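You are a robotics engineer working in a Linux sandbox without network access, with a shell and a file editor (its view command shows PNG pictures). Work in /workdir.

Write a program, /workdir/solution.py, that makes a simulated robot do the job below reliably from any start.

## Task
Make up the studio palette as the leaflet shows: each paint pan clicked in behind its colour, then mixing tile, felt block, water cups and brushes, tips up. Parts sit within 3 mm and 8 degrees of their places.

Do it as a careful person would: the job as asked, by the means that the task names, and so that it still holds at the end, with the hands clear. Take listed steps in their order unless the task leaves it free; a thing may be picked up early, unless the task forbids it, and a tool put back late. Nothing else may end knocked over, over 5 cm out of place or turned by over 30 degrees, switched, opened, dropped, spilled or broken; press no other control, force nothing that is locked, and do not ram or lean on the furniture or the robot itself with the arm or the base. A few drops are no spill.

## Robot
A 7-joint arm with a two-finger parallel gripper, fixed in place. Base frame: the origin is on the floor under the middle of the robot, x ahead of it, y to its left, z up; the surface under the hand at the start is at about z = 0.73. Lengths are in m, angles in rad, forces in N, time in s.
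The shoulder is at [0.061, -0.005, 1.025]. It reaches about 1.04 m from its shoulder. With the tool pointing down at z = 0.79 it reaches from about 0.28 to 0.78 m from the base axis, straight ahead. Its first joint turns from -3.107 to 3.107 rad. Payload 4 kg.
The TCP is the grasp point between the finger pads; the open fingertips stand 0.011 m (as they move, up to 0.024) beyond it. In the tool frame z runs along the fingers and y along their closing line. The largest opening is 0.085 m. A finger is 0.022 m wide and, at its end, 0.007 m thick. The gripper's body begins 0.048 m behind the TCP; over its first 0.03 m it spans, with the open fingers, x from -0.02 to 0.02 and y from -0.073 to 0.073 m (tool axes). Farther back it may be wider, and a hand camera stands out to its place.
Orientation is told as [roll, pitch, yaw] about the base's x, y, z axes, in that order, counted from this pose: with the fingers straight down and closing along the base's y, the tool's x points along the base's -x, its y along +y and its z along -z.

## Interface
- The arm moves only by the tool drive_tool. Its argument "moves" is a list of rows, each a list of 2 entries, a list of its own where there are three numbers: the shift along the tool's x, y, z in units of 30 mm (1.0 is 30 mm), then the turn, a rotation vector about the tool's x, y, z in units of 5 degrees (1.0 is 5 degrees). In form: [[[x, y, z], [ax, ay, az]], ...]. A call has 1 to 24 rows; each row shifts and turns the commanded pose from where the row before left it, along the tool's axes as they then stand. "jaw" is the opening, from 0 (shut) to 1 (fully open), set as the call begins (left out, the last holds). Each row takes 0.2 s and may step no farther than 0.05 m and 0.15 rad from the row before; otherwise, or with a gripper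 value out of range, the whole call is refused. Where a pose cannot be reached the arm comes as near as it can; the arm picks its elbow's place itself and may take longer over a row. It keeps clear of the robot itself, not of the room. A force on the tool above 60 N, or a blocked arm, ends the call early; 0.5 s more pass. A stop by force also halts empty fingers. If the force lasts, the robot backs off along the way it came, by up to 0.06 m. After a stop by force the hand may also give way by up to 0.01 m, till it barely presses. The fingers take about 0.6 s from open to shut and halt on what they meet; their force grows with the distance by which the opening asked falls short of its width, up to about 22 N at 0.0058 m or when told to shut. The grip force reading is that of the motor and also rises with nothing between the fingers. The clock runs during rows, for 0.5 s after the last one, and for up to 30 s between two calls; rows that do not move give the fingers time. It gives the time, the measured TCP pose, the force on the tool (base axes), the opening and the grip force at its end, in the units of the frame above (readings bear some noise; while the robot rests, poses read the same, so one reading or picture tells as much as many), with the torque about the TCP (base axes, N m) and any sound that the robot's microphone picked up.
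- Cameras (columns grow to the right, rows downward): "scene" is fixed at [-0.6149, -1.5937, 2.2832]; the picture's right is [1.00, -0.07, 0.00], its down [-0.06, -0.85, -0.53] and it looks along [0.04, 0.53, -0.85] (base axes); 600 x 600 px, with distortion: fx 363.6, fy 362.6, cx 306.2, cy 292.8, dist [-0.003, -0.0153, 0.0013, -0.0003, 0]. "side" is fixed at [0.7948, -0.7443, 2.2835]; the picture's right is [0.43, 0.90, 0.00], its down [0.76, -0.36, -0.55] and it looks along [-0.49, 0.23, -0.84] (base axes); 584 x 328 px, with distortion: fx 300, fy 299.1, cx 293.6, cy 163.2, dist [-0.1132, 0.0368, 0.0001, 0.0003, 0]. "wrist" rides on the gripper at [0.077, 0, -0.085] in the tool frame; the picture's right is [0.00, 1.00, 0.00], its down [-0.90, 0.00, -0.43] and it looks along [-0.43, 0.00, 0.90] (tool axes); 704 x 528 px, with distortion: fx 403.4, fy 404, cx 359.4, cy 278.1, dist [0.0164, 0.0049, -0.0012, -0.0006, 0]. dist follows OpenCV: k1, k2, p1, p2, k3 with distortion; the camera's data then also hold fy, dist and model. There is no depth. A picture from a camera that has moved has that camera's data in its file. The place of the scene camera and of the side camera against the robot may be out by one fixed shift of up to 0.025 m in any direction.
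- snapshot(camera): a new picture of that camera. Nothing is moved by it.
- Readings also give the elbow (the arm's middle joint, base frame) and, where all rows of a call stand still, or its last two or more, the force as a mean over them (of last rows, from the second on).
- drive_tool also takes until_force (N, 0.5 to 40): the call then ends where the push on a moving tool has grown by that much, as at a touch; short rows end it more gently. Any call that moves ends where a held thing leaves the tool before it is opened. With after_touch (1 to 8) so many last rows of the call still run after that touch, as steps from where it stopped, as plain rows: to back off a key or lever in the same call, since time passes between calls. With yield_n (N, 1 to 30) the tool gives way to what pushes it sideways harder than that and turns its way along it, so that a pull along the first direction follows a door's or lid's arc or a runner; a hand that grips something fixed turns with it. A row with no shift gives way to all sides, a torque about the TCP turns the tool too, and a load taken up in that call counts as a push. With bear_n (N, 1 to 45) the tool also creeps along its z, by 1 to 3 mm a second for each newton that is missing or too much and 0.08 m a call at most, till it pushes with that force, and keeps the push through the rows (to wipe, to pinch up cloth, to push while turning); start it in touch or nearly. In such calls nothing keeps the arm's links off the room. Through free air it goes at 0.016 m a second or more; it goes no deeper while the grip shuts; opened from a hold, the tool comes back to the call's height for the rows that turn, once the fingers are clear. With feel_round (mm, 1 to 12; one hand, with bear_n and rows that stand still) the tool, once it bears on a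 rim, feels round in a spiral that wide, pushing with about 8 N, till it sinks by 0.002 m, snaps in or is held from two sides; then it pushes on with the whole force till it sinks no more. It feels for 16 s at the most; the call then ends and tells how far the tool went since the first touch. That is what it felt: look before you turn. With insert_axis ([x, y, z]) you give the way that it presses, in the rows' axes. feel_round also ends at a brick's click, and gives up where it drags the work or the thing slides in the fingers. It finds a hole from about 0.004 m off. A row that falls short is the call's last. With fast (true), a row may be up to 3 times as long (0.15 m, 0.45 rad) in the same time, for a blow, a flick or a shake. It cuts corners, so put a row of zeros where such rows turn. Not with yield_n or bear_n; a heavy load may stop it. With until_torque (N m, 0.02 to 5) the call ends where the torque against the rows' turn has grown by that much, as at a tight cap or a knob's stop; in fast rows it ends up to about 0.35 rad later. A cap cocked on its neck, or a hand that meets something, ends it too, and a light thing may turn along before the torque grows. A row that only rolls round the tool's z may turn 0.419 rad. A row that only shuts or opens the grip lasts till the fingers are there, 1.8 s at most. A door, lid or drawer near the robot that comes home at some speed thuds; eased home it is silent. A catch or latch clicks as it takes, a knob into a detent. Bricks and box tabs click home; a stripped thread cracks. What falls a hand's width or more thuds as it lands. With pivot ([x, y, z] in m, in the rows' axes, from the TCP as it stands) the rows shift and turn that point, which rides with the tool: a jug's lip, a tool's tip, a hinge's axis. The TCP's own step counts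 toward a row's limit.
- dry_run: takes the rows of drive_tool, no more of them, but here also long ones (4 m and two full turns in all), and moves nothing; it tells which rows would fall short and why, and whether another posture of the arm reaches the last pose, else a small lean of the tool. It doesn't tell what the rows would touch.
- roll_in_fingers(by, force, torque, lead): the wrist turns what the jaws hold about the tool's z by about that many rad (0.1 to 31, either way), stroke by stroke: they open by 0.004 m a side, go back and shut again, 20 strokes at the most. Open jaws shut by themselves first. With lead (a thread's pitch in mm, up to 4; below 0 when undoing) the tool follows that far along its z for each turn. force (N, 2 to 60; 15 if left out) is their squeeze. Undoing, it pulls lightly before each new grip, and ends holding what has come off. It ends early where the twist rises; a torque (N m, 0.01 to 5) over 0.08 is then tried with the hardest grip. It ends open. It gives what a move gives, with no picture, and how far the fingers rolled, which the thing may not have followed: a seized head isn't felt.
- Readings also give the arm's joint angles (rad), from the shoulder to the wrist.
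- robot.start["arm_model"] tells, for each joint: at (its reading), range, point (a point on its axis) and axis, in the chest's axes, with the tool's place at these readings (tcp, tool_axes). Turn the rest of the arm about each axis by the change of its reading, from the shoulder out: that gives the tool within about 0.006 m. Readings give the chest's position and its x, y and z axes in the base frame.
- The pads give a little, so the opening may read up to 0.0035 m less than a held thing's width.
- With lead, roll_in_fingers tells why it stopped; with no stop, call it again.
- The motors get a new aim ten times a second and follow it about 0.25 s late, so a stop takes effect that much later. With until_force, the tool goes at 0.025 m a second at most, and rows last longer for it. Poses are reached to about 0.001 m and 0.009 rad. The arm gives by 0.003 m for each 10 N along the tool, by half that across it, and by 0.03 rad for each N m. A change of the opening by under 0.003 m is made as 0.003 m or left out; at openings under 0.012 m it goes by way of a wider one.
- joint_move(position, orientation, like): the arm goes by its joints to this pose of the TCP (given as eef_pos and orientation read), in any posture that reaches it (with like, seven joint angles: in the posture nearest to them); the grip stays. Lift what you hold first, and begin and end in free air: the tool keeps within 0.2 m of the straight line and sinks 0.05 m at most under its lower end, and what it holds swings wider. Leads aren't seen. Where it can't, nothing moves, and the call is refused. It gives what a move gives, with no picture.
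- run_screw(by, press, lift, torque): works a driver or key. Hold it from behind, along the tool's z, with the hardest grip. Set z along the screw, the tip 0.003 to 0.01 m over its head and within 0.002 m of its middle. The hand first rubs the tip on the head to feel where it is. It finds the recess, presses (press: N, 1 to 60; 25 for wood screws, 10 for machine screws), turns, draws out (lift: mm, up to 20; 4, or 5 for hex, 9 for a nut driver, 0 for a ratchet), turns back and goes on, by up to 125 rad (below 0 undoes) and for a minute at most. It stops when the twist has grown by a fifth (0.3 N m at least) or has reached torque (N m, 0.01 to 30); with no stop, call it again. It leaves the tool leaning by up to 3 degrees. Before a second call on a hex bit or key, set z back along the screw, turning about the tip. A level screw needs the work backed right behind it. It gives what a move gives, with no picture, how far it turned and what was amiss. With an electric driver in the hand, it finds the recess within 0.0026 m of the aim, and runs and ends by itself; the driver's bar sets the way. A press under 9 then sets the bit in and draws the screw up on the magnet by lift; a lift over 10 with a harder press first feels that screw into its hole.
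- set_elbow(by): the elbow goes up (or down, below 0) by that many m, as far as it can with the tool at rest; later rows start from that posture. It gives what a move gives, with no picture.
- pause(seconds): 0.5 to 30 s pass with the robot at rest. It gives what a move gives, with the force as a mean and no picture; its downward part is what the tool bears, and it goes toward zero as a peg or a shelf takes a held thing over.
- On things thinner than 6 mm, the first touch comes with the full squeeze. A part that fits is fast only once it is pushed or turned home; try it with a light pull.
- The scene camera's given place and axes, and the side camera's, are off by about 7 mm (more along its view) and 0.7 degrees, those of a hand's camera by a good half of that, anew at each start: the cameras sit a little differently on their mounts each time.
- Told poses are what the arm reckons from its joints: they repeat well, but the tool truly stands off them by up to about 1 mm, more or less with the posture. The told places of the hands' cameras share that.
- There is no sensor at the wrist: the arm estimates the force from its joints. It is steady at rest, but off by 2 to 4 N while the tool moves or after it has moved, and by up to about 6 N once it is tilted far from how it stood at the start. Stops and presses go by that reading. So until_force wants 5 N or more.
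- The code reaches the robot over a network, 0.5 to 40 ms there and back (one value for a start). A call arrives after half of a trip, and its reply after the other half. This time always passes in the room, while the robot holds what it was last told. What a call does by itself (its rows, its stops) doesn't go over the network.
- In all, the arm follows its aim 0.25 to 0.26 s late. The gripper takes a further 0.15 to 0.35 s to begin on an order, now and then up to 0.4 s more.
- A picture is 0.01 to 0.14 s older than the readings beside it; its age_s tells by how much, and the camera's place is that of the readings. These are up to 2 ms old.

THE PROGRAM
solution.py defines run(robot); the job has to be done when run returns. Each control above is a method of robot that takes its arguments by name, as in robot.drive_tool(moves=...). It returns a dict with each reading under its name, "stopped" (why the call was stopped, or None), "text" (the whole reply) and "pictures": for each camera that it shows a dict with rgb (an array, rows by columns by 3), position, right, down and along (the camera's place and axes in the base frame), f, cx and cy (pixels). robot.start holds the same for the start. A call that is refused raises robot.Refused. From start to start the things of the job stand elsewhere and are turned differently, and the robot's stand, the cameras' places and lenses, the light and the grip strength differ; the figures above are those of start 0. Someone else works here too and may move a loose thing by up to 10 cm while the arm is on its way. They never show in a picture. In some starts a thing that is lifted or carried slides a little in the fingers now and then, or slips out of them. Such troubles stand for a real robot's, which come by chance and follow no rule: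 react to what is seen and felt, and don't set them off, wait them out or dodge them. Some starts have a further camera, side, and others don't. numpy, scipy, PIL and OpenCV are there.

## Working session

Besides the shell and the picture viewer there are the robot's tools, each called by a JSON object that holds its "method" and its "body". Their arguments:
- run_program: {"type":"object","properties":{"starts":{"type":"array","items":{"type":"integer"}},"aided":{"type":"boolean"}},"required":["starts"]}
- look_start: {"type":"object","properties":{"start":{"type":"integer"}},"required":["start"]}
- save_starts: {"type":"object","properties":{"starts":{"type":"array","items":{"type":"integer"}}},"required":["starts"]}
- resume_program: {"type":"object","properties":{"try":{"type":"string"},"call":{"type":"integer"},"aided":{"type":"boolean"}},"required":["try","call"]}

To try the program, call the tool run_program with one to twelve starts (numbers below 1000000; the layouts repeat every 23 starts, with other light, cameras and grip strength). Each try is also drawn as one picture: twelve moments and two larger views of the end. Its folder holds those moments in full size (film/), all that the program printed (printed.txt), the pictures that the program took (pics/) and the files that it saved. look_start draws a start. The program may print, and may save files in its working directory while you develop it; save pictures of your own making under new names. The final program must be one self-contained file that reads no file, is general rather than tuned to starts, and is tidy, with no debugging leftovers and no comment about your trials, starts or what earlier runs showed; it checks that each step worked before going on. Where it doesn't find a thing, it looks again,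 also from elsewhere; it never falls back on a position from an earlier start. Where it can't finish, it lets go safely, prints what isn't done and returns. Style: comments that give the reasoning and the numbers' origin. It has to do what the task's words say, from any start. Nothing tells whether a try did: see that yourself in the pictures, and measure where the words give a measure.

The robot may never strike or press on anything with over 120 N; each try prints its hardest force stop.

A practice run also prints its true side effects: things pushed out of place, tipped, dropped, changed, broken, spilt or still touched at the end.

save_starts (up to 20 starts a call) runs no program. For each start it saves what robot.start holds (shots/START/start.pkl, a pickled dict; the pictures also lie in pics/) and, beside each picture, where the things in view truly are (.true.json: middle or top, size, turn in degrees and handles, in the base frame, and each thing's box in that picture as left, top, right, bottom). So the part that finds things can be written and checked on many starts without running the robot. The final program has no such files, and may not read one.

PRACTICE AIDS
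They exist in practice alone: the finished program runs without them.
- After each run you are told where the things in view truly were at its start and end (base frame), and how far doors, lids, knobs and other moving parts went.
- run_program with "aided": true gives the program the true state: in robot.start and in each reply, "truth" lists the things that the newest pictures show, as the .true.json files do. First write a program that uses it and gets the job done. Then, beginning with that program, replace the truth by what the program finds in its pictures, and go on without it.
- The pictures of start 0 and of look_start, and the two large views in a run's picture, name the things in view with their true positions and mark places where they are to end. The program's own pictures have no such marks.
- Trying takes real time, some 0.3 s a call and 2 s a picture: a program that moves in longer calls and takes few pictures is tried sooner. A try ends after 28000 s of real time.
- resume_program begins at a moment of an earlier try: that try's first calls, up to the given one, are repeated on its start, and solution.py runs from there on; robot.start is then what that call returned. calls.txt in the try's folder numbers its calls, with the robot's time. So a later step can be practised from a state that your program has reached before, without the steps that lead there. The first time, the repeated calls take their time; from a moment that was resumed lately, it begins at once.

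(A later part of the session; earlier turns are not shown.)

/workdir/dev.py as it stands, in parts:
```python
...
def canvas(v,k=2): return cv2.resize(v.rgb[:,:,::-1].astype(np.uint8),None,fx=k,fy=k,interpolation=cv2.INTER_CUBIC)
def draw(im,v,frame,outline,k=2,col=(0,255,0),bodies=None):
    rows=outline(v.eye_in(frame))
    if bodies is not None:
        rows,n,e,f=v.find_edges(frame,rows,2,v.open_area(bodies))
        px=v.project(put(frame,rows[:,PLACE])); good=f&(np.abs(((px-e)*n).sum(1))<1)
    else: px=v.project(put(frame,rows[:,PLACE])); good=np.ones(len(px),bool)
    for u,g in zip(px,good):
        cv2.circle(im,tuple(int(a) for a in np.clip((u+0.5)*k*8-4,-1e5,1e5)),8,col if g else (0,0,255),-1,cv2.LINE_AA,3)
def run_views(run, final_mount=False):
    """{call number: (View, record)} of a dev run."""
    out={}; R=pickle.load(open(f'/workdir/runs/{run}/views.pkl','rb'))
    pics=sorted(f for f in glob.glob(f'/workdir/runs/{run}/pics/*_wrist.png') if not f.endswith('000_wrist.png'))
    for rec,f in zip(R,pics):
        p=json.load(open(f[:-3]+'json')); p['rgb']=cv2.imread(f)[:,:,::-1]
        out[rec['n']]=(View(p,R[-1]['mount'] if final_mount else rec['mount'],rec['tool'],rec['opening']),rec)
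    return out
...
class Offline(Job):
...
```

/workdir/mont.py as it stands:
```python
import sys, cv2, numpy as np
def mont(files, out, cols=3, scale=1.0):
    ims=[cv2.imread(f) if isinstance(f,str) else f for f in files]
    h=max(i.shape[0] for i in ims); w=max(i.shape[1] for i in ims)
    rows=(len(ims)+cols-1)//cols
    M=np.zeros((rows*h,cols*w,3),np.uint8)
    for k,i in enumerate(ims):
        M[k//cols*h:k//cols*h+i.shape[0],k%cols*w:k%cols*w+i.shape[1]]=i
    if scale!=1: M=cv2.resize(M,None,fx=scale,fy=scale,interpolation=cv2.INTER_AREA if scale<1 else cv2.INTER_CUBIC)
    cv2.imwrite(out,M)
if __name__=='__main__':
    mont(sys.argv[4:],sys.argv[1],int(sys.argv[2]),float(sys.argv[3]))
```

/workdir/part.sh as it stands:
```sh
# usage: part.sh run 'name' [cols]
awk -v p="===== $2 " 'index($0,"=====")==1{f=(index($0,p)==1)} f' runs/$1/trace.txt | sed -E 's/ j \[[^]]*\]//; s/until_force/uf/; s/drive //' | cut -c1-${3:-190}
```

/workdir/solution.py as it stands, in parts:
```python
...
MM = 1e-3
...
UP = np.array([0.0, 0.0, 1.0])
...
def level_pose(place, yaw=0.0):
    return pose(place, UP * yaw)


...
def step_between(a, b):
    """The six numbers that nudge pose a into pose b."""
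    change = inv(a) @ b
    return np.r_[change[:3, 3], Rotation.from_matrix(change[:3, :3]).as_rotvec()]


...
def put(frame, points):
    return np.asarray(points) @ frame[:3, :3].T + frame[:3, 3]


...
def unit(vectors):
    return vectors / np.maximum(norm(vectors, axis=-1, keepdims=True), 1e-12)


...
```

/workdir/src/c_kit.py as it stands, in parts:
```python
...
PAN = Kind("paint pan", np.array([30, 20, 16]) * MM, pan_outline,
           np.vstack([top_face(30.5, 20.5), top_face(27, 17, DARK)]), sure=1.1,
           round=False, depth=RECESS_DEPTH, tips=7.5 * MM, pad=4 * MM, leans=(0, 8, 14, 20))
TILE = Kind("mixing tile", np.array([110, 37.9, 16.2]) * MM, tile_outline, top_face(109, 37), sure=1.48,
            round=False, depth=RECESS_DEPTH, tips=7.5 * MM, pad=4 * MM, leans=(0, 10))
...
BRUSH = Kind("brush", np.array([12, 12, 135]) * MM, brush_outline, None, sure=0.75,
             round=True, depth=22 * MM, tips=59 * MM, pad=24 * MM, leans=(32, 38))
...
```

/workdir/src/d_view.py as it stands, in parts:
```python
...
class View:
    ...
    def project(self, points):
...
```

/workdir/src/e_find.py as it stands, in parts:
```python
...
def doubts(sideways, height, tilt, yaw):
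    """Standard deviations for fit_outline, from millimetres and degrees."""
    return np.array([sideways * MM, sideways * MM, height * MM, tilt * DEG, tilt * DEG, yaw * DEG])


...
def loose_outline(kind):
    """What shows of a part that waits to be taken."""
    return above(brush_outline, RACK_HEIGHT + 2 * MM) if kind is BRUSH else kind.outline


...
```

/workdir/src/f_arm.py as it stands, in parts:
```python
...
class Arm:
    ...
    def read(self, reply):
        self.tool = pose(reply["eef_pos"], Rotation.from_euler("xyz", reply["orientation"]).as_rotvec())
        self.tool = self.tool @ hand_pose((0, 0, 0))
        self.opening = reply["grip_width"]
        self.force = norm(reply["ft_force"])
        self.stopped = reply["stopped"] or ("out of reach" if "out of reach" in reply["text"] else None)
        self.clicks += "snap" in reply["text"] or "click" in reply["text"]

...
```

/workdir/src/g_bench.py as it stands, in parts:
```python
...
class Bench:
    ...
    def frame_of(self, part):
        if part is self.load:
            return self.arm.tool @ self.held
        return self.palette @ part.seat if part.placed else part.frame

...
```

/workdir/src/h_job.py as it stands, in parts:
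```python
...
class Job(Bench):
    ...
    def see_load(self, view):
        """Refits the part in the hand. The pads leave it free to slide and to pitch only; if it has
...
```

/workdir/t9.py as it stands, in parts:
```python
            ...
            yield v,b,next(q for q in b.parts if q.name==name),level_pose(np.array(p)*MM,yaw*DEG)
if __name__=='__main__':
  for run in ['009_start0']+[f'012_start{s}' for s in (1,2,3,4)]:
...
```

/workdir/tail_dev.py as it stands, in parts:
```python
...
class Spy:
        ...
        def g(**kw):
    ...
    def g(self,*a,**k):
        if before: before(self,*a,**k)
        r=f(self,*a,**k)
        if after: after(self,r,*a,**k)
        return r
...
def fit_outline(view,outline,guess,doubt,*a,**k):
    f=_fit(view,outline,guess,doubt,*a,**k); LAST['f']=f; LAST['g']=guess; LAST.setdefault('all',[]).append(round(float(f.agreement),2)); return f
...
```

```bash
cd /workdir && for r in 009 012 013; do python digest.py $r 40 | grep -E '^[0-9]|load|TROUBLE.*between|moved' | sed -E 's/ min \{.*//; s/\] \[.*//' | cut -c1-140; done | head -120
```

```text
012_start1 setup (53.9, 7) end 460.7 snaps 12 feels ['1', 'mixing tile']
     pan 10 #163 load [-1.8, 0.4, 2.9, 0.3, 1.6, -3.3
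     mixing tile #212 load [0.5, -0.1, -0.9, -2.7, 33.0, -0.8
012_start2 setup (82.8, 10) end 501.8 snaps 12 feels ['3', '6', '10']
     pan 7 #126 load [0.4, -0.0, 0.2, 2.1, -4.5, -0.5
     mixing tile #217 load [0.1, 0.4, -4.7, 3.3, 0.4, -2.2
012_start3 setup (61.5, 8) end 462.8 snaps 12 feels []
     pan 9 #150 load [-1.7, 0.9, 3.3, 2.8, 4.1, -7.2
     pan 10 #169 load [-1.8, 0.6, 3.1, -0.1, -5.0, -2.6
012_start4 setup (85.4, 9) end 509.5 snaps 12 feels ['1', '3', '7']
013_start5 setup (53.2, 8) end 498.9 snaps 12 feels ['2', '10', '11']
     felt block #236 load [-0.1, 0.1, -3.8, -0.4, -24.6, -1.2
013_start6 setup (55.2, 8) end 564.6 snaps 12 feels ['3', '4', '4', '11']
     felt block #233 load [-0.7, -0.6, -2.2, 0.2, -15.1, 1.2
013_start7 setup (66.4, 8) end 466.0 snaps 12 feels ['6']
     pan 3 #60 load [-0.4, 0.3, 0.4, 0.7, -20.2, 2.6
013_start8 setup (65.5, 8) end 480.3 snaps 12 feels ['1', '3', '6']
013_start9 setup (119.6, 23) end 682.6 snaps 12 feels ['brush 1']
     water cup 1 #269 load [0.1, -0.0, 0.2, -3.2, -2.6, -0.9
     water cup 2 #283 load [0.5, 0.4, -0.0, 5.3, -0.8, 1.5
     brush 1 #340 load [0.5, 0.5, -0.3, 4.9, 11.9, -0.0
     brush 1 #357 load [1.5, -0.0, -0.6, -3.7, 5.7, -0.0
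     brush 1 #396 load [-0.5, 0.8, 0.2, 5.7, 7.6, -0.1
     brush 1 #402 load [-7.1, -0.8, 2.1, -9.7, 153.2, -0.9
013_start10 setup (59.1, 7) end 465.1 snaps 12 feels ['3', '7']
     pan 7 #119 load [0.4, -0.1, -1.0, 2.4, 1.2, -7.8
     pan 10 #165 load [0.5, -0.3, -3.1, 4.0, -11.2, -3.0
013_start11 setup (80.3, 10) end 533.2 snaps 9 feels ['7', 'mixing tile']
     mixing tile #241 load [0.6, 0.1, -0.7, -2.4, 34.4, 5.2
013_start12 setup (87.5, 17) end 621.0 snaps 12 feels ['1', '4', '7', 'brush 2']
     pan 3 #82 load [0.4, -0.4, 0.7, 0.5, -19.0, 0.8
     pan 7 #143 load [0.8, 0.1, -1.3, 1.4, -2.8, -2.0
     brush 1 #290 load [0.6, 0.2, -0.2, 2.6, 14.8, 0.1
013_start13 setup (121.8, 23) end 596.3 snaps 12 feels ['1', '3', '4', '4', '5']
     pan 4 #109 load [-1.4, 0.4, -1.1, 0.1, -3.4, 0.6
     mixing tile #252 load [0.0, 0.6, -3.2, -1.9, 13.4, 1.1
     water cup 1 #280 load [0.5, 0.8, -0.0, 8.9, -0.2, 0.5
     water cup 2 #294 load [0.4, 0.4, -0.4, 5.2, -0.9, 1.5
     brush 1 #308 load [1.5, -0.6, -0.6, -13.1, 8.5, -0.1
013_start14 setup (74.6, 11) end 498.6 snaps 12 feels ['3', '7', '9', '12', 'mixing tile']
     felt block #238 load [-0.1, 0.9, -3.1, 2.6, -27.4, 2.5
013_start15 setup (75.2, 11) end 628.6 snaps 10 feels ['3', 'mixing tile']
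     pan 1 #40 load [0.8, -0.1, -2.6, 1.2, -13.3, -3.6
     pan 3 #70 load [-0.9, 0.0, 2.4, -0.8, -19.0, 1.7
     pan 3 #78 TROUBLE paint pan 3 is no longer between the fingers d=[0.3, -0.0, -0.2, -2.2, 5.7, 0.1] ag 0.91 iv 0.36
     pan 3 #89 load [3.5, -0.3, -3.5, 8.7, -33.8, -14.1
     pan 3 #92 TROUBLE paint pan 3 is no longer between the fingers d=[-1.4, -0.4, 4.8, 4.1, 218.2, 2.8] ag 0.55 iv 0.49
     pan 7 #191 load [-0.0, 0.1, -2.9, 2.9, 6.3, -5.6
     mixing tile #276 locate moved [1.2, -3.4, 8.5, -1.3, 0.0, 3.8]
013_start16 setup (75.2, 10) end 646.4 snaps 8 feels ['3', '4', '4', '6', '8', '12', 'mixing tile']
     mixing tile #251 load [0.5, 0.7, -0.7, -1.6, 29.8, 3.3Traceback (most recent call last):
  File "/workdir/digest.py", line 20, in <module>
    mv=L(re.search(r'moved (\[.*?\])',l)[1]); ag['locate'].append((max(L(re.search(r'moved \[.*?\] (\[.*?\])',l)[1])[1:]),part))
                                                                         ~~~~~~~~~~~~~~~~~~~~~~~~~~~~~~~~~~~~~~~^^^
TypeError: 'NoneType' object is not subscriptable
```

```bash
cd /workdir && ./part.sh 013_start5 'paint pan 6' 200 | sed -n '7,30p'; echo; ./part.sh 013_start13 'paint pan 5' 200 | sed -n '9,30p'; echo;  ./part.sh 013_start16 'paint pan 4' 200 | sed -n '9,30p'
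```

```text
  #107 t185.9 8 {'uf': 8} [524.3, 416.3, 767.8] [-0.2, -7.7, 0.0] F [-0.8, -0.4, -0.5] w 32.0 0.1 
  #108 t187.2 1 {'jaw': 0.0} [524.3, 416.1, 768.0] [0.2, -7.9, -0.1] F [-0.8, 1.0, 1.2] w 20.0 21.6 
  #109 t188.5 4 {} [524.3, 416.7, 810.7] [-0.1, -7.8, 0.0] F [-1.7, 0.3, 0.2] w 20.0 22.5 
  #110 t192.1 15 {} [571.5, 7.5, 810.6] [0.2, -8.0, 3.7] F [-2.0, 0.0, -2.4] w 20.0 21.9 
  #111 PICTURE
track d=[-0.3, 0.2, 0.0, -0.5, -0.3, 0.5] ag 0.99 iv 0.39
see_load [-0.1, -0.3, 0.2, -0.1, -7.4, 0.2] [0.93] TRUE blue paint pan [0.575, 0.008, 0.785] -86.0 1 [0.776, 0.793]
  #112 t193.9 6 {'uf': 8} [572.2, 8.4, 787.8] [0.1, -7.5, 3.7] F [-1.6, 0.1, -1.3] w 20.0 21.8 
  #113 t196.6 13 {'uf': 6} [572.9, 7.7, 779.4] [0.1, -7.5, 3.7] F [0.9, -0.8, 1.3] w 20.0 21.7 stopped in row 11: touch
contact foot rel seat [0.21, 0.03, 1.49]
contact foot rel seat [0.21, 0.03, 1.49]
  #114 t199.8 12 {'uf': 27} [573.1, 8.2, 775.7] [0.0, -8.0, 3.5] F [-1.2, 0.9, -4.0] w 20.0 21.8 stopped in row 12: touch heard: snap
  #115 t201.2 1 {'jaw': 0.31} [572.2, 8.2, 777.3] [0.3, -7.5, 4.0] F [-1.7, -1.7, 1.1] w 25.5 0.0  heard: pop
  #116 t202.5 4 {} [572.1, 7.9, 813.0] [0.3, -7.5, 4.0] F [-1.3, -1.4, 0.2] w 26.0 0.0 
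  #117 PICTURE
track d=[0.1, -0.5, -0.1, -0.7, -0.4, -1.6] ag 0.99 iv 0.39
is_home True d=[-0.2, 0.2, 1.0, -2.7, 1.9, 1.3] ag 0.96 iv 1.00 TRUE blue paint pan [0.575, 0.008, 0.753] -86.0 0 [0.745, 0.761]

  #130 t247.4 4 {} [697.2, 304.7, 810.5] [0.0, -8.2, -0.1] F [-0.3, -0.4, -1.5] w 20.0 27.0 
  #131 t250.2 11 {} [550.3, 60.4, 809.6] [-0.1, -8.2, -6.5] F [0.6, 3.1, -1.1] w 20.0 26.5 
  #132 PICTURE
track d=[0.0, 0.3, 0.0, -2.8, -0.4, -0.3] ag 0.95 iv 0.51
see_load [-0.0, 0.3, 0.3, -2.3, -12.0, 6.7] [0.92] TRUE purple paint pan [0.554, 0.06, 0.784] -96.0 0 [0.776, 0.792]
  #133 t252.0 6 {'uf': 8} [551.4, 60.4, 786.3] [-0.1, -7.6, -6.4] F [-0.1, -0.2, 1.1] w 20.0 26.6 
  #134 t253.9 12 {'uf': 6} [551.5, 60.4, 782.7] [-0.1, -7.6, -6.5] F [0.6, -0.4, 1.7] w 20.0 26.4 stopped in row 7: touch
contact foot rel seat [-0.14, 0.21, 5.56]
  #135 t271.0 2 {'bear_n': 9, 'feel_round': 3} [551.0, 60.6, 779.1] [-0.2, -7.5, -7.9] F [-1.7, -2.8, 9.4] w 20.0 27.5 
  #136 t273.9 13 {'uf': 27} [551.3, 60.6, 776.3] [-0.2, -7.8, -6.9] F [-1.1, -2.0, 0.7] w 20.0 27.1 stopped in row 12: touch heard: snap
  #137 t275.5 1 {'jaw': 0.31} [551.4, 62.0, 776.9] [0.2, -7.3, -7.0] F [-0.6, -3.4, 1.9] w 25.7 0.1  heard: pop
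  #138 t276.8 4 {} [551.0, 62.4, 813.1] [0.3, -7.4, -6.9] F [-0.1, 0.2, -1.5] w 25.9 0.0 
  #139 PICTURE
track d=[-0.6, -0.4, 0.0, -3.3, -0.0, -0.3] ag 0.95 iv 0.52
is_home True d=[-0.3, -0.0, 0.2, 3.1, 13.8, -7.3] ag 0.93 iv 1.00 TRUE purple paint pan [0.554, 0.061, 0.752] -97.0 0 [0.744, 0.76]

  #83 t156.8 4 {} [633.5, 262.0, 810.4] [-0.1, -8.0, -0.2] F [-1.3, -0.8, -0.8] w 19.9 23.2 
  #84 t159.5 11 {} [620.3, -17.2, 808.9] [0.1, -7.9, 7.4] F [-1.0, 0.8, 1.8] w 19.9 23.5 
  #85 t160.4 2 {} [621.6, -16.9, 810.1] [0.1, -7.9, 7.4] F [-0.8, -0.4, 1.1] w 19.9 23.4 
  #86 PICTURE
track d=[0.1, 0.4, 0.5, 2.9, 0.3, -0.3] ag 0.98 iv 0.59
see_load [-0.8, 0.6, -0.8, -0.8, -13.7, -0.7] [0.86] TRUE pink paint pan [0.623, -0.017, 0.781] -83.0 0 [0.773, 0.789]
  #87 t162.3 6 {'uf': 8} [623.3, -17.2, 787.8] [-0.3, -7.3, 7.4] F [-0.5, -0.1, 1.7] w 19.9 23.5 
  #88 t164.1 12 {'uf': 6} [623.3, -17.2, 786.5] [-0.3, -7.3, 7.4] F [-0.3, 0.2, 1.7] w 19.9 23.9 stopped in row 6: touch
contact foot rel seat [-0.59, 0.02, 7.71]
  #89 t175.1 2 {'bear_n': 9, 'feel_round': 3} [623.0, -18.4, 782.4] [0.1, -6.1, 7.6] F [-1.0, 0.6, 1.6] w 19.9 23.3 stopped in row 2: it sank and bears again, or is held from two sides
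contact foot rel seat [0.32, -1.14, 3.59]
  #90 t176.2 3 {} [623.9, -18.7, 810.7] [0.1, -6.1, 7.6] F [-2.3, -0.2, 0.0] w 19.9 23.9 
  #91 t177.4 3 {} [622.6, -17.6, 810.6] [0.0, -7.1, 7.6] F [-1.6, -0.5, 1.4] w 19.9 23.8 
  #92 PICTURE
track d=[0.2, -0.1, 0.4, 3.2, -0.2, 0.2] ag 0.98 iv 0.60
see_load [0.5, -0.1, -0.5, 0.1, -7.6, 0.7] [0.89] TRUE pink paint pan [0.624, -0.017, 0.782] -82.0 0 [0.774, 0.79]
  #93 t179.0 5 {'uf': 8} [623.1, -17.9, 788.3] [0.0, -7.1, 7.6] F [-0.7, -0.4, 1.7] w 19.9 23.4 
  #94 t180.8 12 {'uf': 6} [623.3, -18.1, 786.3] [0.0, -7.1, 7.6] F [-1.2, 0.2, 1.7] w 19.9 24.1 stopped in row 6: touch
contact foot rel seat [-0.03, 0.37, 6.99]
  #95 t197.9 2 {'bear_n': 9, 'feel_round': 3} [622.8, -16.9, 781.9] [-1.2, -6.4, 6.9] F [-9.1, -7.0, 10.0] w 19.9 23.5 
  #96 t201.1 13 {'uf': 27} [625.0, -16.7, 775.7] [-1.3, -7.0, 7.3] F [-11.6, -7.3, 29.4] w 19.9 23.7  heard: snap
  #97 t203.0 1 {'jaw': 0.31} [625.1, -17.7, 776.0] [-1.3, -7.0, 7.3] F [-0.9, -2.0, 2.8] w 25.7 0.0 
```

```bash
cd /workdir && cat > t10.py <<'E'
import re,glob,ast,numpy as np,sys
L=ast.literal_eval
rows=[]
for d in sorted(glob.glob('runs/01[23]_start*')):
    T=open(d+'/trace.txt').read().split('\n'); part=None
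    for l in T:
        if l.startswith('====='): part=l[6:].split(' real')[0]; first=True; g=None
        m=re.match(r"  #(\d+) t[\d.]+ drive \d+ (\{.*?\}) (\[.*?\]) (\[.*?\])",l)
        if m:
            tool=np.array(L(m[3])); ori=L(m[4]); n=m[1]
            if "'jaw': 0.0" in m[2]: g=(tool,ori)
        if l.startswith('locate') and 'TRUE' in l:
            c0=np.array(L(re.search(r'TRUE [a-z ]+(\[.*?\])',l)[1]))*1e3
        if l.startswith('see_load') and g and 'TRUE' in l:
            a,b=re.findall(r'\[.*?\]',l)[:2]; a,b=L(a),L(b)
            c=np.array(L(re.search(r'TRUE [a-z ]+(\[.*?\])',l)[1]))*1e3
            dz=(c[2]-tool[2])-(c0[2]-g[0][2])
            if first and (abs(dz)>1.6 or abs(a[2])>1.6) and abs(dz)<30: print(d[5:],part,n,'true dz',round(dz,1),'seen',a,b)
            first=False
E
python t10.py
```

```text
012_start1 paint pan 10 163 true dz 0.3 seen [-1.8, 0.4, 2.9, 0.3, 1.6, -3.3] [0.8, 0.97, 0.4, 0.48, 0.97, 0.78, 0.8, 0.97, 0.97, 0.97]
012_start2 paint pan 6 110 true dz -2.0 seen [-1.0, -0.2, -1.0, -0.4, 6.3, 1.6] [0.92]
012_start2 mixing tile 217 true dz -4.8 seen [0.1, 0.4, -4.7, 3.3, 0.4, -2.2] [0.62, 0.93, 0.93, 0.93, 0.54, 0.57, 0.9, 0.83, 0.82, 0.9]
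012_start3 paint pan 9 150 true dz 0.2 seen [-1.7, 0.9, 3.3, 2.8, 4.1, -7.2] [0.72, 0.96, 0.26, 0.66, 0.96, 0.81, 0.27, 0.96, 0.96, 0.96]
013_start13 paint pan 4 109 true dz -2.7 seen [-1.4, 0.4, -1.1, 0.1, -3.4, 0.6] [0.88]
013_start13 mixing tile 252 true dz -3.9 seen [0.0, 0.6, -3.2, -1.9, 13.4, 1.1] [0.88]
013_start14 felt block 238 true dz -3.7 seen [-0.1, 0.9, -3.1, 2.6, -27.4, 2.5] [0.69, 0.69, 0.97, 0.75, 0.41, 0.92, 0.94, 0.72, 0.76, 0.58]
013_start15 paint pan 1 40 true dz -2.1 seen [0.8, -0.1, -2.6, 1.2, -13.3, -3.6] [0.77, 0.97, 0.97, 0.44, 0.97, 0.79, 0.32, 0.97, 0.97, 0.48]
013_start15 paint pan 3 70 true dz 0.7 seen [-0.9, 0.0, 2.4, -0.8, -19.0, 1.7] [0.77, 0.91, 0.37, 0.79, 0.92, 0.5, 0.37, 0.64, 0.55, 0.16]
013_start15 paint pan 3 89 true dz 0.4 seen [3.5, -0.3, -3.5, 8.7, -33.8, -14.1] [0.72, 0.91, 0.91, 0.29, 0.84, 0.82, 0.92, 0.91, 0.42, 0.55]
013_start15 paint pan 7 191 true dz -2.6 seen [-0.0, 0.1, -2.9, 2.9, 6.3, -5.6] [0.78, 0.76, 0.93, 0.59, 0.72, 0.87, 0.92, 0.77, 0.63, 0.48]
013_start16 paint pan 4 85 true dz -2.9 seen [-0.8, 0.6, -0.8, -0.8, -13.7, -0.7] [0.86]
013_start5 felt block 236 true dz -4.6 seen [-0.1, 0.1, -3.8, -0.4, -24.6, -1.2] [0.61, 0.91, 0.96, 0.71, 0.35, 0.91, 0.96, 0.62, 0.72, 0.82]
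013_start6 paint pan 4 76 true dz -2.8 seen [-0.6, 0.4, -1.2, 1.3, 10.1, 0.8] [0.91]
013_start6 paint pan 5 98 true dz -2.2 seen [-0.6, -0.2, -0.8, -0.6, -1.6, 1.4] [0.9]
013_start6 felt block 233 true dz -2.1 seen [-0.7, -0.6, -2.2, 0.2, -15.1, 1.2] [0.66, 0.71, 1.0, 0.42, 0.38, 1.0, 0.88, 0.75, 0.75, 0.45]
013_start8 paint pan 6 107 true dz -2.1 seen [-0.8, -0.5, -1.0, 0.1, 2.7, 1.1] [0.93]
```

```bash
cd /workdir && cat > t11.py <<'E'
from dev import *
ims=[]
for run,n in [('012_start1',164),('012_start3',151),('013_start15',71),('013_start6',77)]:
    V=run_views(run); n=min(V,key=lambda k:abs(k-n)); v,rec=V[n]; j=Offline(rec)
    f0=j.frame_of(j.load); j.see_load(v); f1=j.frame_of(j.load)
    c=v.project(put(f0,UP*0.008)).astype(int); k=3
    for f in (None,f0,f1):
        im=canvas(v,k)
        if f is not None: draw(im,v,f,PAN.outline,k,bodies=v.hand)
        im=cv2.copyMakeBorder(im,0,300,0,0,cv2.BORDER_CONSTANT)
        ims.append(im[(c[1]-50)*k:(c[1]+50)*k,(c[0]-55)*k:(c[0]+55)*k])
cv2.imwrite('v/a.png',np.vstack([np.hstack(ims[i:i+3]) for i in range(0,12,3)]))
E
python t11.py
```

```text
(no output)
```

View /workdir/v/a.png

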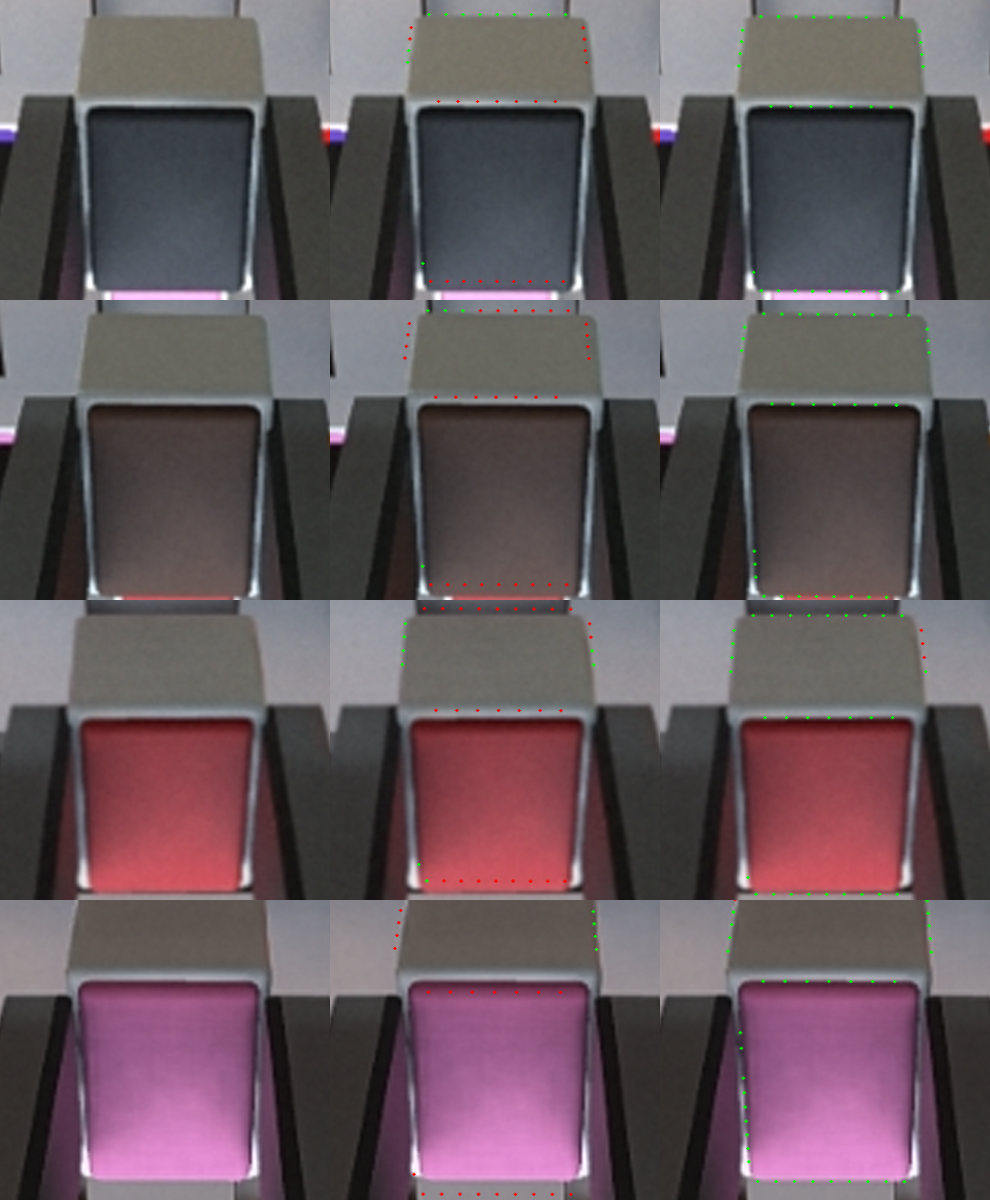

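```bash
cd /workdir && cat > t12.py <<'E'
from dev import *
import sys
def loads(run,kind):
    V=run_views(run); last=None
    for n,(v,rec) in V.items():
        if rec['load'] and rec['load']!=last and kind.name in rec['load']: yield n,v,rec
        last=rec['load']
if __name__=='__main__':
  for run in [f'012_start{i}' for i in range(1,5)]+[f'013_start{i}' for i in range(5,17)]:
    D=[]
    for n,v,rec in loads(run,PAN):
        j=Offline(rec); f0=j.frame_of(j.load)
        fit=fit_outline(v,PAN.outline,f0,np.array([5*MM,1*MM,5*MM,.01,.03,.01]),v.hand)
        los=unit(v.camera[:3,3]-put(f0,UP*8*MM)); d=put(fit.frame,UP*8*MM)-put(f0,UP*8*MM)
        D.append((d@los*1e3,fit.agreement,step_between(f0,fit.frame)[4]*1e3))
    D=np.array(D); print(run,np.round(D[:,0],1),'med',np.round(np.median(D,0),2))
E
python t12.py
```

```text
012_start1 [1.  1.2 1.6 0.2 0.5 0.6 0.3 0.2 0.8 4.  0.4 0.6] med [  0.61   0.96 -10.65]
012_start2 [ 0.1  1.2  1.6  0.5  0.6 -1.2  1.6  0.1  0.6  2.6  0.5  0.6] med [  0.56   0.97 -10.35]
012_start3 [0.4 0.7 1.8 0.7 0.9 0.2 0.8 0.5 4.3 4.3 0.7 1.2] med [ 0.76  0.96 -6.85]
012_start4 [ 0.4  1.4  1.1  1.2  1.   0.9 -1.   0.2  0.4  0.6  0.8  1.2] med [  0.86   0.97 -12.7 ]
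013_start5 [-0.7 -0.9  1.1  0.5  0.5  0.4 -0.2 -0.3 -0.1  0.4  0.2  0.3] med [  0.25   0.97 -11.8 ]
013_start6 [-0.5  0.3  1.  -2.1 -1.3  0.8 -0.6  0.2  0.1 -0.1  0.2  0.3] med [  0.13   0.98 -10.56]
013_start7 [-0.3  1.   3.6  0.8  0.3  0.5 -0.7  0.8  0.7  0.5  0.8  0.8] med [  0.71   0.98 -10.  ]
013_start8 [-0.9  0.3  1.4  0.3  0.  -1.8  0.9  0.1  0.1  0.2  0.4 -0.2] med [ 0.12  0.99 -9.84]
013_start9 [-0.1  1.4  7.3  0.4  1.4  0.8  0.7  1.   0.4  0.7  0.1  0. ] med [ 0.68  0.95 -6.55]
013_start10 [-0.7  0.   1.9 -0.   0.1  0.7  2.2 -0.4  0.6 -2.3 -0.1  0.7] med [ 0.06  0.93 -8.84]
013_start11 [-0.3  1.3  0.5  1.1  0.5  0.4  0.5 -0.1  0.1 -0.7  0.3  0.1] med [  0.35   0.97 -14.49]
013_start12 [ 1.   0.3  3.6  0.3  0.9  1.2  1.1  0.8  0.2  0.7 -0.1  2.1] med [ 0.81  0.96 -9.28]
013_start13 [-0.6  0.9  2.  -1.6  0.9  0.4 -0.8 -0.8 -0.5 -0.2  0.1  0.4] med [-0.06  0.97 -9.51]
013_start14 [-0.5  0.7  0.6  0.2  0.6  0.5 -0.3  0.2  0.7  0.9  0.7 -0.7] med [  0.56   0.95 -13.09]
013_start15 [-2.6  0.2  2.6 -4.3 -0.6  0.6  4.8  0.1  1.   0.5  0.3  0.8] med [  0.4    0.93 -11.3 ]
013_start16 [-0.6  1.   0.9 -1.9  0.8  0.9  0.4  0.8  0.3  0.1  1.2] med [  0.79   0.93 -11.78]
```

```bash
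cd /workdir && ./part.sh 012_start1 'paint pan 10' 170 | sed -n '5,18p'; ./part.sh 012_start3 'paint pan 9' 170 | sed -n '5,18p'
```

```text
  #159 PICTURE
locate ([645.5, 304.5, 730.8], -0.3, 0.0) moved [1.8, -0.1, -4.0, -1.2, 0.2, -19.6] [0.91, 0.92, 0.89, 0.65] TRUE black paint pan [0.644, 0.304, 0.742] -90.0 0 [0.734, 0.
  #160 t253.7 9 {'uf': 8} [642.4, 303.9, 764.1] [0.1, -7.8, -0.2] F [-0.4, 1.4, 0.6] w 31.9 0.1 
  #161 t254.8 1 {'jaw': 0.0} [642.3, 304.7, 764.2] [0.1, -7.8, -0.2] F [-0.4, 1.1, 0.8] w 19.9 28.4 
  #162 t256.4 5 {} [642.0, 304.2, 810.1] [0.1, -7.8, -0.2] F [1.2, 1.6, 0.6] w 19.9 28.6 
  #163 t259.1 11 {} [510.0, 88.6, 809.9] [0.3, -7.6, 3.4] F [1.3, 0.7, -0.2] w 19.9 28.7 
  #164 PICTURE
track d=[0.0, -0.3, -0.1, 1.5, 1.3, 0.8] ag 0.97 iv 0.49
see_load [-1.8, 0.4, 2.9, 0.3, 1.6, -3.3] [0.8, 0.97, 0.4, 0.48, 0.97, 0.78, 0.8, 0.97, 0.97, 0.97] TRUE black paint pan [0.512, 0.089, 0.788] -87.0 0 [0.779, 0.796]
  #165 t261.1 6 {'uf': 8} [510.5, 88.5, 783.5] [0.2, -7.7, 3.4] F [1.2, 0.4, 0.1] w 19.9 29.1 
  #166 t263.9 12 {'uf': 6} [512.6, 88.0, 775.5] [0.2, -7.8, 3.4] F [-0.6, 0.0, 0.2] w 19.9 29.0 stopped in row 11: touch
contact foot rel seat [0.12, 0.45, 0.68]
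contact foot rel seat [0.12, 0.45, 0.68]
  #167 t266.6 13 {'uf': 27} [512.7, 88.0, 775.4] [0.1, -8.2, 3.8] F [-0.5, 1.4, 1.4] w 19.9 28.5 stopped in row 11: touch
  #146 PICTURE
locate ([529.9, 360.8, 731.6], -0.2, 0.0) moved [1.3, -0.8, -1.3, -1.3, 0.7, -5.1] [0.97, 0.94, 0.93, 0.62] TRUE brown paint pan [0.528, 0.36, 0.742] -90.0 0 [0.734, 0.75
  #147 t235.1 9 {'uf': 8} [526.4, 360.8, 764.1] [0.1, -8.1, -0.3] F [-0.9, 1.0, -0.7] w 31.8 0.0 
  #148 t236.2 1 {'jaw': 0.0} [526.6, 360.9, 764.3] [0.1, -8.1, -0.3] F [-0.8, 1.1, -0.6] w 20.0 31.7 
  #149 t237.8 5 {} [526.5, 360.6, 810.5] [0.1, -8.1, -0.4] F [1.4, -0.1, -0.8] w 20.0 31.6 
  #150 t240.5 11 {} [485.0, 124.4, 810.1] [0.2, -8.2, 4.7] F [0.8, 1.8, -1.1] w 20.0 32.5 
  #151 PICTURE
track d=[-0.3, 0.2, 0.1, 0.5, 0.2, -0.1] ag 0.97 iv 0.44
see_load [-1.7, 0.9, 3.3, 2.8, 4.1, -7.2] [0.72, 0.96, 0.26, 0.66, 0.96, 0.81, 0.27, 0.96, 0.96, 0.96] TRUE brown paint pan [0.486, 0.125, 0.788] -86.0 0 [0.78, 0.796]
  #152 t242.7 7 {'uf': 8} [487.3, 124.4, 783.0] [0.2, -8.1, 5.2] F [0.6, -1.5, 0.4] w 20.0 31.4 
  #153 t245.3 12 {'uf': 6} [487.1, 124.1, 775.7] [0.2, -8.2, 5.2] F [-1.6, 0.7, 0.8] w 20.0 31.7 stopped in row 11: touch
contact foot rel seat [-0.38, 0.12, 1.24]
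contact foot rel seat [-0.38, 0.12, 1.24]
  #154 t248.0 13 {'uf': 27} [486.9, 124.2, 775.6] [0.0, -8.3, 5.2] F [1.1, -0.3, 0.9] w 20.0 32.8 stopped in row 11: touch
```

```bash
cd /workdir && cat > t13.py <<'E'
from dev import *
import sys
RUNS=[f'012_start{i}' for i in range(1,5)]+[f'013_start{i}' for i in range(5,17)]
def brush_cases(run):
    """views in which a brush stands in the rack, with its pose"""
    V=run_views(run,True); last=list(V.values())
    # rack poses from the last survey
    fs=[]
    for v,rec in last:
        for t in rec['truth'] or []:
            if 'brush' in t['name'] and 'stand' not in t['name'] and 'rack' not in t['name'] and abs(t['centre'][2]-0.805)<0.0015 and t['centre'][1]<-0.15:
                yield v,rec,np.array(t['centre'])
if __name__=='__main__':
  for run in RUNS:
    out={}
    for v,rec,c in brush_cases(run):
        if rec['load'] or rec['palette'] is None: continue
        g=level_pose((c[0],c[1],rec['desk']+8*MM))
        for name,layer in [('log',100*v.redness),('lin',v.rgb[...,0]-v.rgb[...,1]),('sq',12*(np.sqrt(v.rgb[...,0])-np.sqrt(v.rgb[...,1]))*1.5)]:
            v.layers=np.dstack([v.whiteness,layer])
            f=fit_outline(v,loose_outline(BRUSH),g,doubts(4,.3,.2,4),v.hand,reach=4)
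            if f.in_view>0.8: out.setdefault(name,[]).append(f.agreement)
    print(run,{k:(len(a),np.round(np.percentile(a,[0,25,50]),2).tolist()) for k,a in out.items()})
E
python t13.py
```

```text
012_start1 {'log': (6, [0.93, 0.95, 0.96]), 'lin': (6, [0.99, 0.99, 0.99]), 'sq': (6, [0.98, 0.99, 0.99])}
012_start2 {'log': (7, [0.84, 0.87, 0.9]), 'lin': (7, [0.91, 0.97, 0.98]), 'sq': (7, [0.91, 0.93, 0.96])}
012_start3 {'log': (7, [0.83, 0.88, 0.95]), 'lin': (7, [0.81, 0.93, 0.99]), 'sq': (7, [0.85, 0.9, 0.98])}
012_start4 {'log': (6, [0.85, 0.87, 0.91]), 'lin': (6, [0.98, 0.99, 0.99]), 'sq': (6, [0.94, 0.95, 0.97])}
013_start5 {'log': (8, [0.9, 0.93, 0.97]), 'lin': (8, [0.89, 0.96, 0.98]), 'sq': (8, [0.91, 0.95, 0.99])}
013_start6 {'log': (8, [0.92, 0.96, 0.97]), 'lin': (8, [0.91, 0.97, 0.99]), 'sq': (8, [0.93, 0.97, 0.98])}
013_start7 {'log': (8, [0.86, 0.89, 0.95]), 'lin': (8, [0.85, 0.96, 0.98]), 'sq': (8, [0.88, 0.93, 0.98])}
013_start8 {'log': (7, [0.91, 0.97, 0.98]), 'lin': (7, [0.87, 0.98, 0.98]), 'sq': (7, [0.91, 0.98, 0.99])}
013_start9 {'log': (25, [0.58, 0.66, 0.72]), 'lin': (25, [0.61, 0.94, 0.96]), 'sq': (25, [0.59, 0.76, 0.87])}
013_start10 {'log': (6, [0.77, 0.82, 0.88]), 'lin': (5, [0.97, 0.98, 0.99]), 'sq': (5, [0.9, 0.93, 0.96])}
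013_start11 {'log': (6, [0.96, 0.97, 0.98]), 'lin': (6, [0.98, 0.99, 0.99]), 'sq': (6, [0.97, 0.99, 0.99])}
013_start12 {'log': (9, [0.67, 0.74, 0.83]), 'lin': (9, [0.93, 0.96, 0.98]), 'sq': (9, [0.83, 0.89, 0.91])}
013_start13 {'log': (12, [0.56, 0.68, 0.75]), 'lin': (12, [0.78, 0.92, 0.95]), 'sq': (12, [0.6, 0.81, 0.9])}
013_start14 {'log': (10, [0.84, 0.95, 0.97]), 'lin': (10, [0.79, 0.96, 0.98]), 'sq': (10, [0.83, 0.97, 0.99])}
013_start15 {'log': (11, [0.77, 0.86, 0.89]), 'lin': (11, [0.88, 0.94, 0.99]), 'sq': (11, [0.87, 0.92, 0.97])}
013_start16 {'log': (7, [0.74, 0.85, 0.93]), 'lin': (7, [0.89, 0.95, 0.98]), 'sq': (7, [0.9, 0.93, 0.94])}
```

```bash
cd /workdir && for a in "6 1" "6 2" "14 1" "14 2" "7 1" "8 2"; do set -- $a; echo "-- $a"; ./part.sh 013_start$1 "brush $2" 175 | grep -A9 see_load | grep -v -E 'contact|PICTURE|track' | cut -c1-165; done
```

```text
-- 6 1
see_load [0.5, -0.8, 0.0, -6.2, 4.3, 0.1] [0.99] TRUE mop brush [0.611, -0.071, 0.865] -85.0 1 [0.797, 0.932]
  #278 t457.5 6 {'uf': 8} [608.9, -69.5, 859.2] [0.6, -32.6, -31.5] F [-0.9, -2.6, 1.1] w 12.2 42.6 
  #279 t462.5 24 {'uf': 6} [608.7, -69.9, 835.4] [0.4, -32.6, -31.4] F [-1.9, -1.6, 3.8] w 11.8 42.5 stopped in row 22: touch
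  #280 t463.4 1 {'jaw': 0.28} [609.8, -69.4, 835.1] [0.5, -32.5, -31.4] F [-1.3, -1.8, 2.3] w 23.9 0.2 
  #281 t465.5 8 {} [609.6, -69.7, 939.3] [0.5, -32.6, -31.4] F [0.2, -1.8, 0.7] w 23.9 0.0 
is_home False d=[1.4, -1.4, -0.9, -3.2, -7.3, -20.8] ag 0.27 iv 1.00 TRUE mop brush [0.607, -0.072, 0.818] -84.0 3 [0.75, 0.885]
-- 6 2
see_load [0.1, -0.8, -0.1, -0.4, -0.0, 0.2] [1.0] TRUE mop brush [0.611, -0.025, 0.865] -81.0 0 [0.797, 0.933]
  #336 t552.8 6 {'uf': 8} [610.6, -24.7, 860.0] [0.1, -32.2, -30.6] F [-1.3, -1.2, 0.1] w 11.8 42.7 
  #337 t558.3 24 {'uf': 6} [610.1, -24.5, 835.2] [0.1, -32.1, -31.1] F [-1.3, -2.3, 1.9] w 11.8 43.0 stopped in row 24: touch
  #338 t559.5 1 {'jaw': 0.28} [610.1, -24.6, 835.2] [0.1, -32.1, -31.1] F [-1.2, -2.8, 1.3] w 23.9 0.2 
  #339 t561.6 8 {} [609.9, -25.4, 939.5] [0.2, -32.1, -31.1] F [-0.2, -2.4, -0.2] w 23.9 0.0 
is_home True d=[-0.9, -0.6, 0.8, 1.0, 5.2, -5.2] ag 0.96 iv 1.00 TRUE mop brush [0.611, -0.025, 0.817] -82.0 0 [0.75, 0.885]
-- 14 1
see_load [-0.2, 0.2, -0.1, -3.4, 4.7, -0.1] [0.97] TRUE mop brush [0.612, -0.121, 0.866] -113.0 0 [0.798, 0.934]
  #282 t459.9 5 {'uf': 8} [611.8, -120.9, 859.5] [0.5, -32.4, -37.4] F [1.0, -0.5, 1.2] w 11.6 31.2 
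  #283 t465.3 24 {'uf': 6} [611.9, -121.3, 835.3] [0.4, -32.4, -37.3] F [-0.1, 0.4, 6.1] w 11.6 30.5 
  #284 t466.0 1 {'uf': 6} [611.9, -121.2, 835.3] [0.3, -32.5, -37.3] F [-0.6, 0.3, 9.3] w 11.6 30.4 
  #285 t467.6 1 {'jaw': 0.28} [611.9, -121.8, 835.3] [0.5, -32.3, -37.3] F [1.6, -0.4, -0.1] w 24.1 0.1 
  #286 t469.7 8 {} [612.0, -120.5, 935.3] [0.5, -32.4, -37.4] F [1.9, 0.4, -1.0] w 24.1 0.1 
is_home True d=[0.3, 0.2, 0.3, -1.2, 3.6, -3.8] ag 0.96 iv 1.00 TRUE mop brush [0.612, -0.121, 0.817] -113.0 0 [0.75, 0.885]
-- 14 2
see_load [-0.4, -0.1, -0.0, -8.5, 4.1, -0.1] [0.97] TRUE mop brush [0.61, -0.076, 0.865] -105.0 1 [0.798, 0.933]
  #298 t486.7 6 {'uf': 8} [610.3, -76.7, 859.9] [0.6, -32.0, -37.6] F [0.3, 0.7, 0.7] w 11.6 30.9 
  #299 t492.3 24 {'uf': 6} [610.8, -76.4, 835.6] [0.6, -32.0, -37.6] F [0.0, -0.6, 1.9] w 11.6 30.7 stopped in row 24: touch
  #300 t493.5 1 {'jaw': 0.28} [611.1, -77.5, 835.5] [0.6, -32.0, -37.6] F [0.6, -0.7, -0.1] w 23.7 0.1 
  #301 t495.6 8 {} [611.2, -77.5, 940.1] [0.6, -32.0, -37.6] F [0.5, 0.5, 0.0] w 23.7 0.0 
is_home True d=[-0.7, -1.2, -0.6, 16.8, -21.8, -26.6] ag 0.75 iv 0.99 TRUE mop brush [0.606, -0.073, 0.818] -106.0 4 [0.75, 0.885]
-- 7 1
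see_load [-0.1, 0.5, -0.2, 1.4, 8.7, -0.2] [0.92] TRUE mop brush [0.613, -0.065, 0.865] -66.0 0 [0.798, 0.933]
  #270 t427.7 6 {'uf': 8} [611.1, -63.3, 859.5] [0.2, -32.5, -28.0] F [-0.6, 0.9, 1.9] w 11.6 26.8 
  #271 t433.4 24 {'uf': 6} [611.8, -63.7, 835.6] [0.2, -32.5, -28.0] F [3.2, 2.0, 0.5] w 11.6 26.4 stopped in row 24: touch
  #272 t434.4 1 {'jaw': 0.28} [611.2, -63.5, 835.2] [0.2, -32.5, -28.0] F [3.6, 2.4, -0.4] w 24.3 0.1 
  #273 t436.6 8 {} [611.4, -63.5, 939.4] [0.2, -32.5, -28.0] F [2.0, 1.3, 0.2] w 24.3 0.1 
is_home True d=[0.8, 0.9, -0.4, 2.1, 1.9, -1.5] ag 0.94 iv 1.00 TRUE mop brush [0.613, -0.065, 0.817] -66.0 0 [0.75, 0.885]
-- 8 2
see_load [0.2, -0.7, -0.2, -2.3, -2.5, 0.5] [0.99] TRUE mop brush [0.604, -0.036, 0.865] -85.0 0 [0.797, 0.932]
  #286 t468.6 5 {'uf': 8} [604.1, -35.9, 859.9] [0.1, -31.7, -38.9] F [0.1, 1.3, -0.3] w 11.6 37.8 
  #287 t474.1 24 {'uf': 6} [604.4, -35.2, 835.5] [0.2, -31.7, -39.0] F [-1.4, 0.5, 0.2] w 11.6 37.7 stopped in row 24: touch
  #288 t475.2 1 {'jaw': 0.28} [604.7, -36.2, 835.4] [0.2, -31.7, -39.0] F [-1.1, 1.2, -0.5] w 24.1 0.0 
  #289 t477.3 8 {} [604.8, -35.0, 938.9] [0.2, -31.7, -39.0] F [-0.2, 1.2, -1.9] w 24.1 0.0 
is_home True d=[0.1, -0.6, 0.6, -4.1, 4.7, -3.2] ag 0.98 iv 1.00 TRUE mop brush [0.604, -0.035, 0.817] -85.0 0 [0.75, 0.885]
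```

```bash
cd /workdir && ./part.sh 013_start16 'mixing tile' 175 | head -24 | cut -c1-175; cat > t11.py <<'E'
from t12 import *
ims=[]
for run in ['013_start16','013_start11','012_start1','013_start7']:
    n,v,rec=next(loads(run,TILE)); j=Offline(rec)
    f0=j.frame_of(j.load); j.see_load(v); f1=j.frame_of(j.load)
    k=2; row=[]
    for f in (f0,f1):
        im=canvas(v,k)
        if f is not None: draw(im,v,f,TILE.outline,k,bodies=v.hand)
        row.append(im[100*k:528*k,270*k:450*k])
    ims+=row
cv2.imwrite('v/a.png',cv2.resize(np.hstack(ims),None,fx=.68,fy=.68,interpolation=cv2.INTER_AREA))
E
python t11.py
```

```text
===== mixing tile real 620s
plan lean 0.0 [(180.0, 49.9, 0.6), (0.0, 49.9, 4.2)]
  #245 t456.9 15 {'jaw': 0.59} [632.6, -306.9, 814.7] [0.2, -0.1, -90.1] F [-0.6, 0.6, 1.5] w 49.9 0.1 
  #246 t457.9 2 {} [633.0, -306.8, 802.4] [0.1, -0.1, -90.0] F [-1.0, 1.3, 2.3] w 49.9 0.1 
  #247 PICTURE
locate ([631.0, -307.1, 739.3], -90.2, 0.0) moved [0.2, -1.6, 3.9, -0.1, -0.2, -5.0] [0.82, 0.77, 0.59, 0.82, 0.82] 0.1 TRUE mixing tile [0.629, -0.305, 0.746] -90.0 0 [0.738,
  #248 t460.3 8 {'uf': 8} [631.3, -307.3, 769.8] [0.1, -0.2, -90.0] F [-0.3, 1.9, 2.8] w 49.9 0.0 
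  #249 t461.9 1 {'jaw': 0.0} [631.2, -307.4, 769.5] [0.1, -0.1, -90.2] F [0.0, -0.2, 1.6] w 37.9 23.6 
  #250 t463.3 4 {} [631.8, -306.7, 808.2] [0.1, -0.1, -90.2] F [-1.1, -0.5, -1.1] w 37.9 24.4 
  #251 t466.8 15 {} [667.5, 52.6, 807.5] [0.4, -0.1, -83.0] F [0.3, -0.9, 0.0] w 37.9 23.7 
  #252 PICTURE
track d=[-0.4, -0.3, -0.2, -0.1, 1.7, 0.4] ag 0.98 iv 0.18
see_load [0.5, 0.7, -0.7, -1.6, 29.8, 3.3] [0.82, 0.81, 0.89, 0.67, 0.59, 0.68, 0.66, 0.61, 0.62, 0.62] TRUE mixing tile [0.667, 0.055, 0.784] -83.0 0 [0.776, 0.792]
  #253 t468.8 5 {'uf': 8} [666.2, 54.7, 784.6] [0.1, -1.7, -83.0] F [-0.6, -0.8, 1.0] w 37.9 23.7 
  #254 t470.5 12 {'uf': 6} [666.4, 54.4, 782.5] [0.0, -1.6, -83.0] F [-0.3, -1.4, 1.2] w 37.9 23.7 stopped in row 6: touch
contact foot rel seat [-0.13, 0.53, 6.45]
  #255 t478.2 2 {'bear_n': 9, 'feel_round': 3} [664.3, 53.3, 778.4] [0.9, -1.4, -82.9] F [0.0, 1.1, 0.9] w 37.9 24.3 stopped in row 2: it sank and bears again, or is held from
contact foot rel seat [0.61, -1.19, 2.36]
  #256 t479.3 1 {'jaw': 0.59} [664.3, 53.3, 778.4] [1.0, -1.4, -82.9] F [-0.2, 1.3, 0.6] w 50.4 0.0 
  #257 t480.7 4 {} [664.2, 53.1, 815.2] [1.0, -1.4, -82.9] F [-0.6, -0.2, 0.4] w 50.4 0.0 
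  #258 PICTURE
track d=[-0.2, -0.1, -0.2, 0.1, 2.2, 0.6] ag 0.98 iv 0.23
is_home False d=[-2.5, -0.7, 3.3, -0.4, 54.3, -0.1] ag 1.00 iv 1.00 TRUE mixing tile [0.664, 0.055, 0.755] -83.0 3 [0.744, 0.766]
TROUBLE mixing tile is not in its place d=[-2.5, -0.7, 3.3, -0.4, 54.3, -0.1] ag 1.00 iv 1.00
```

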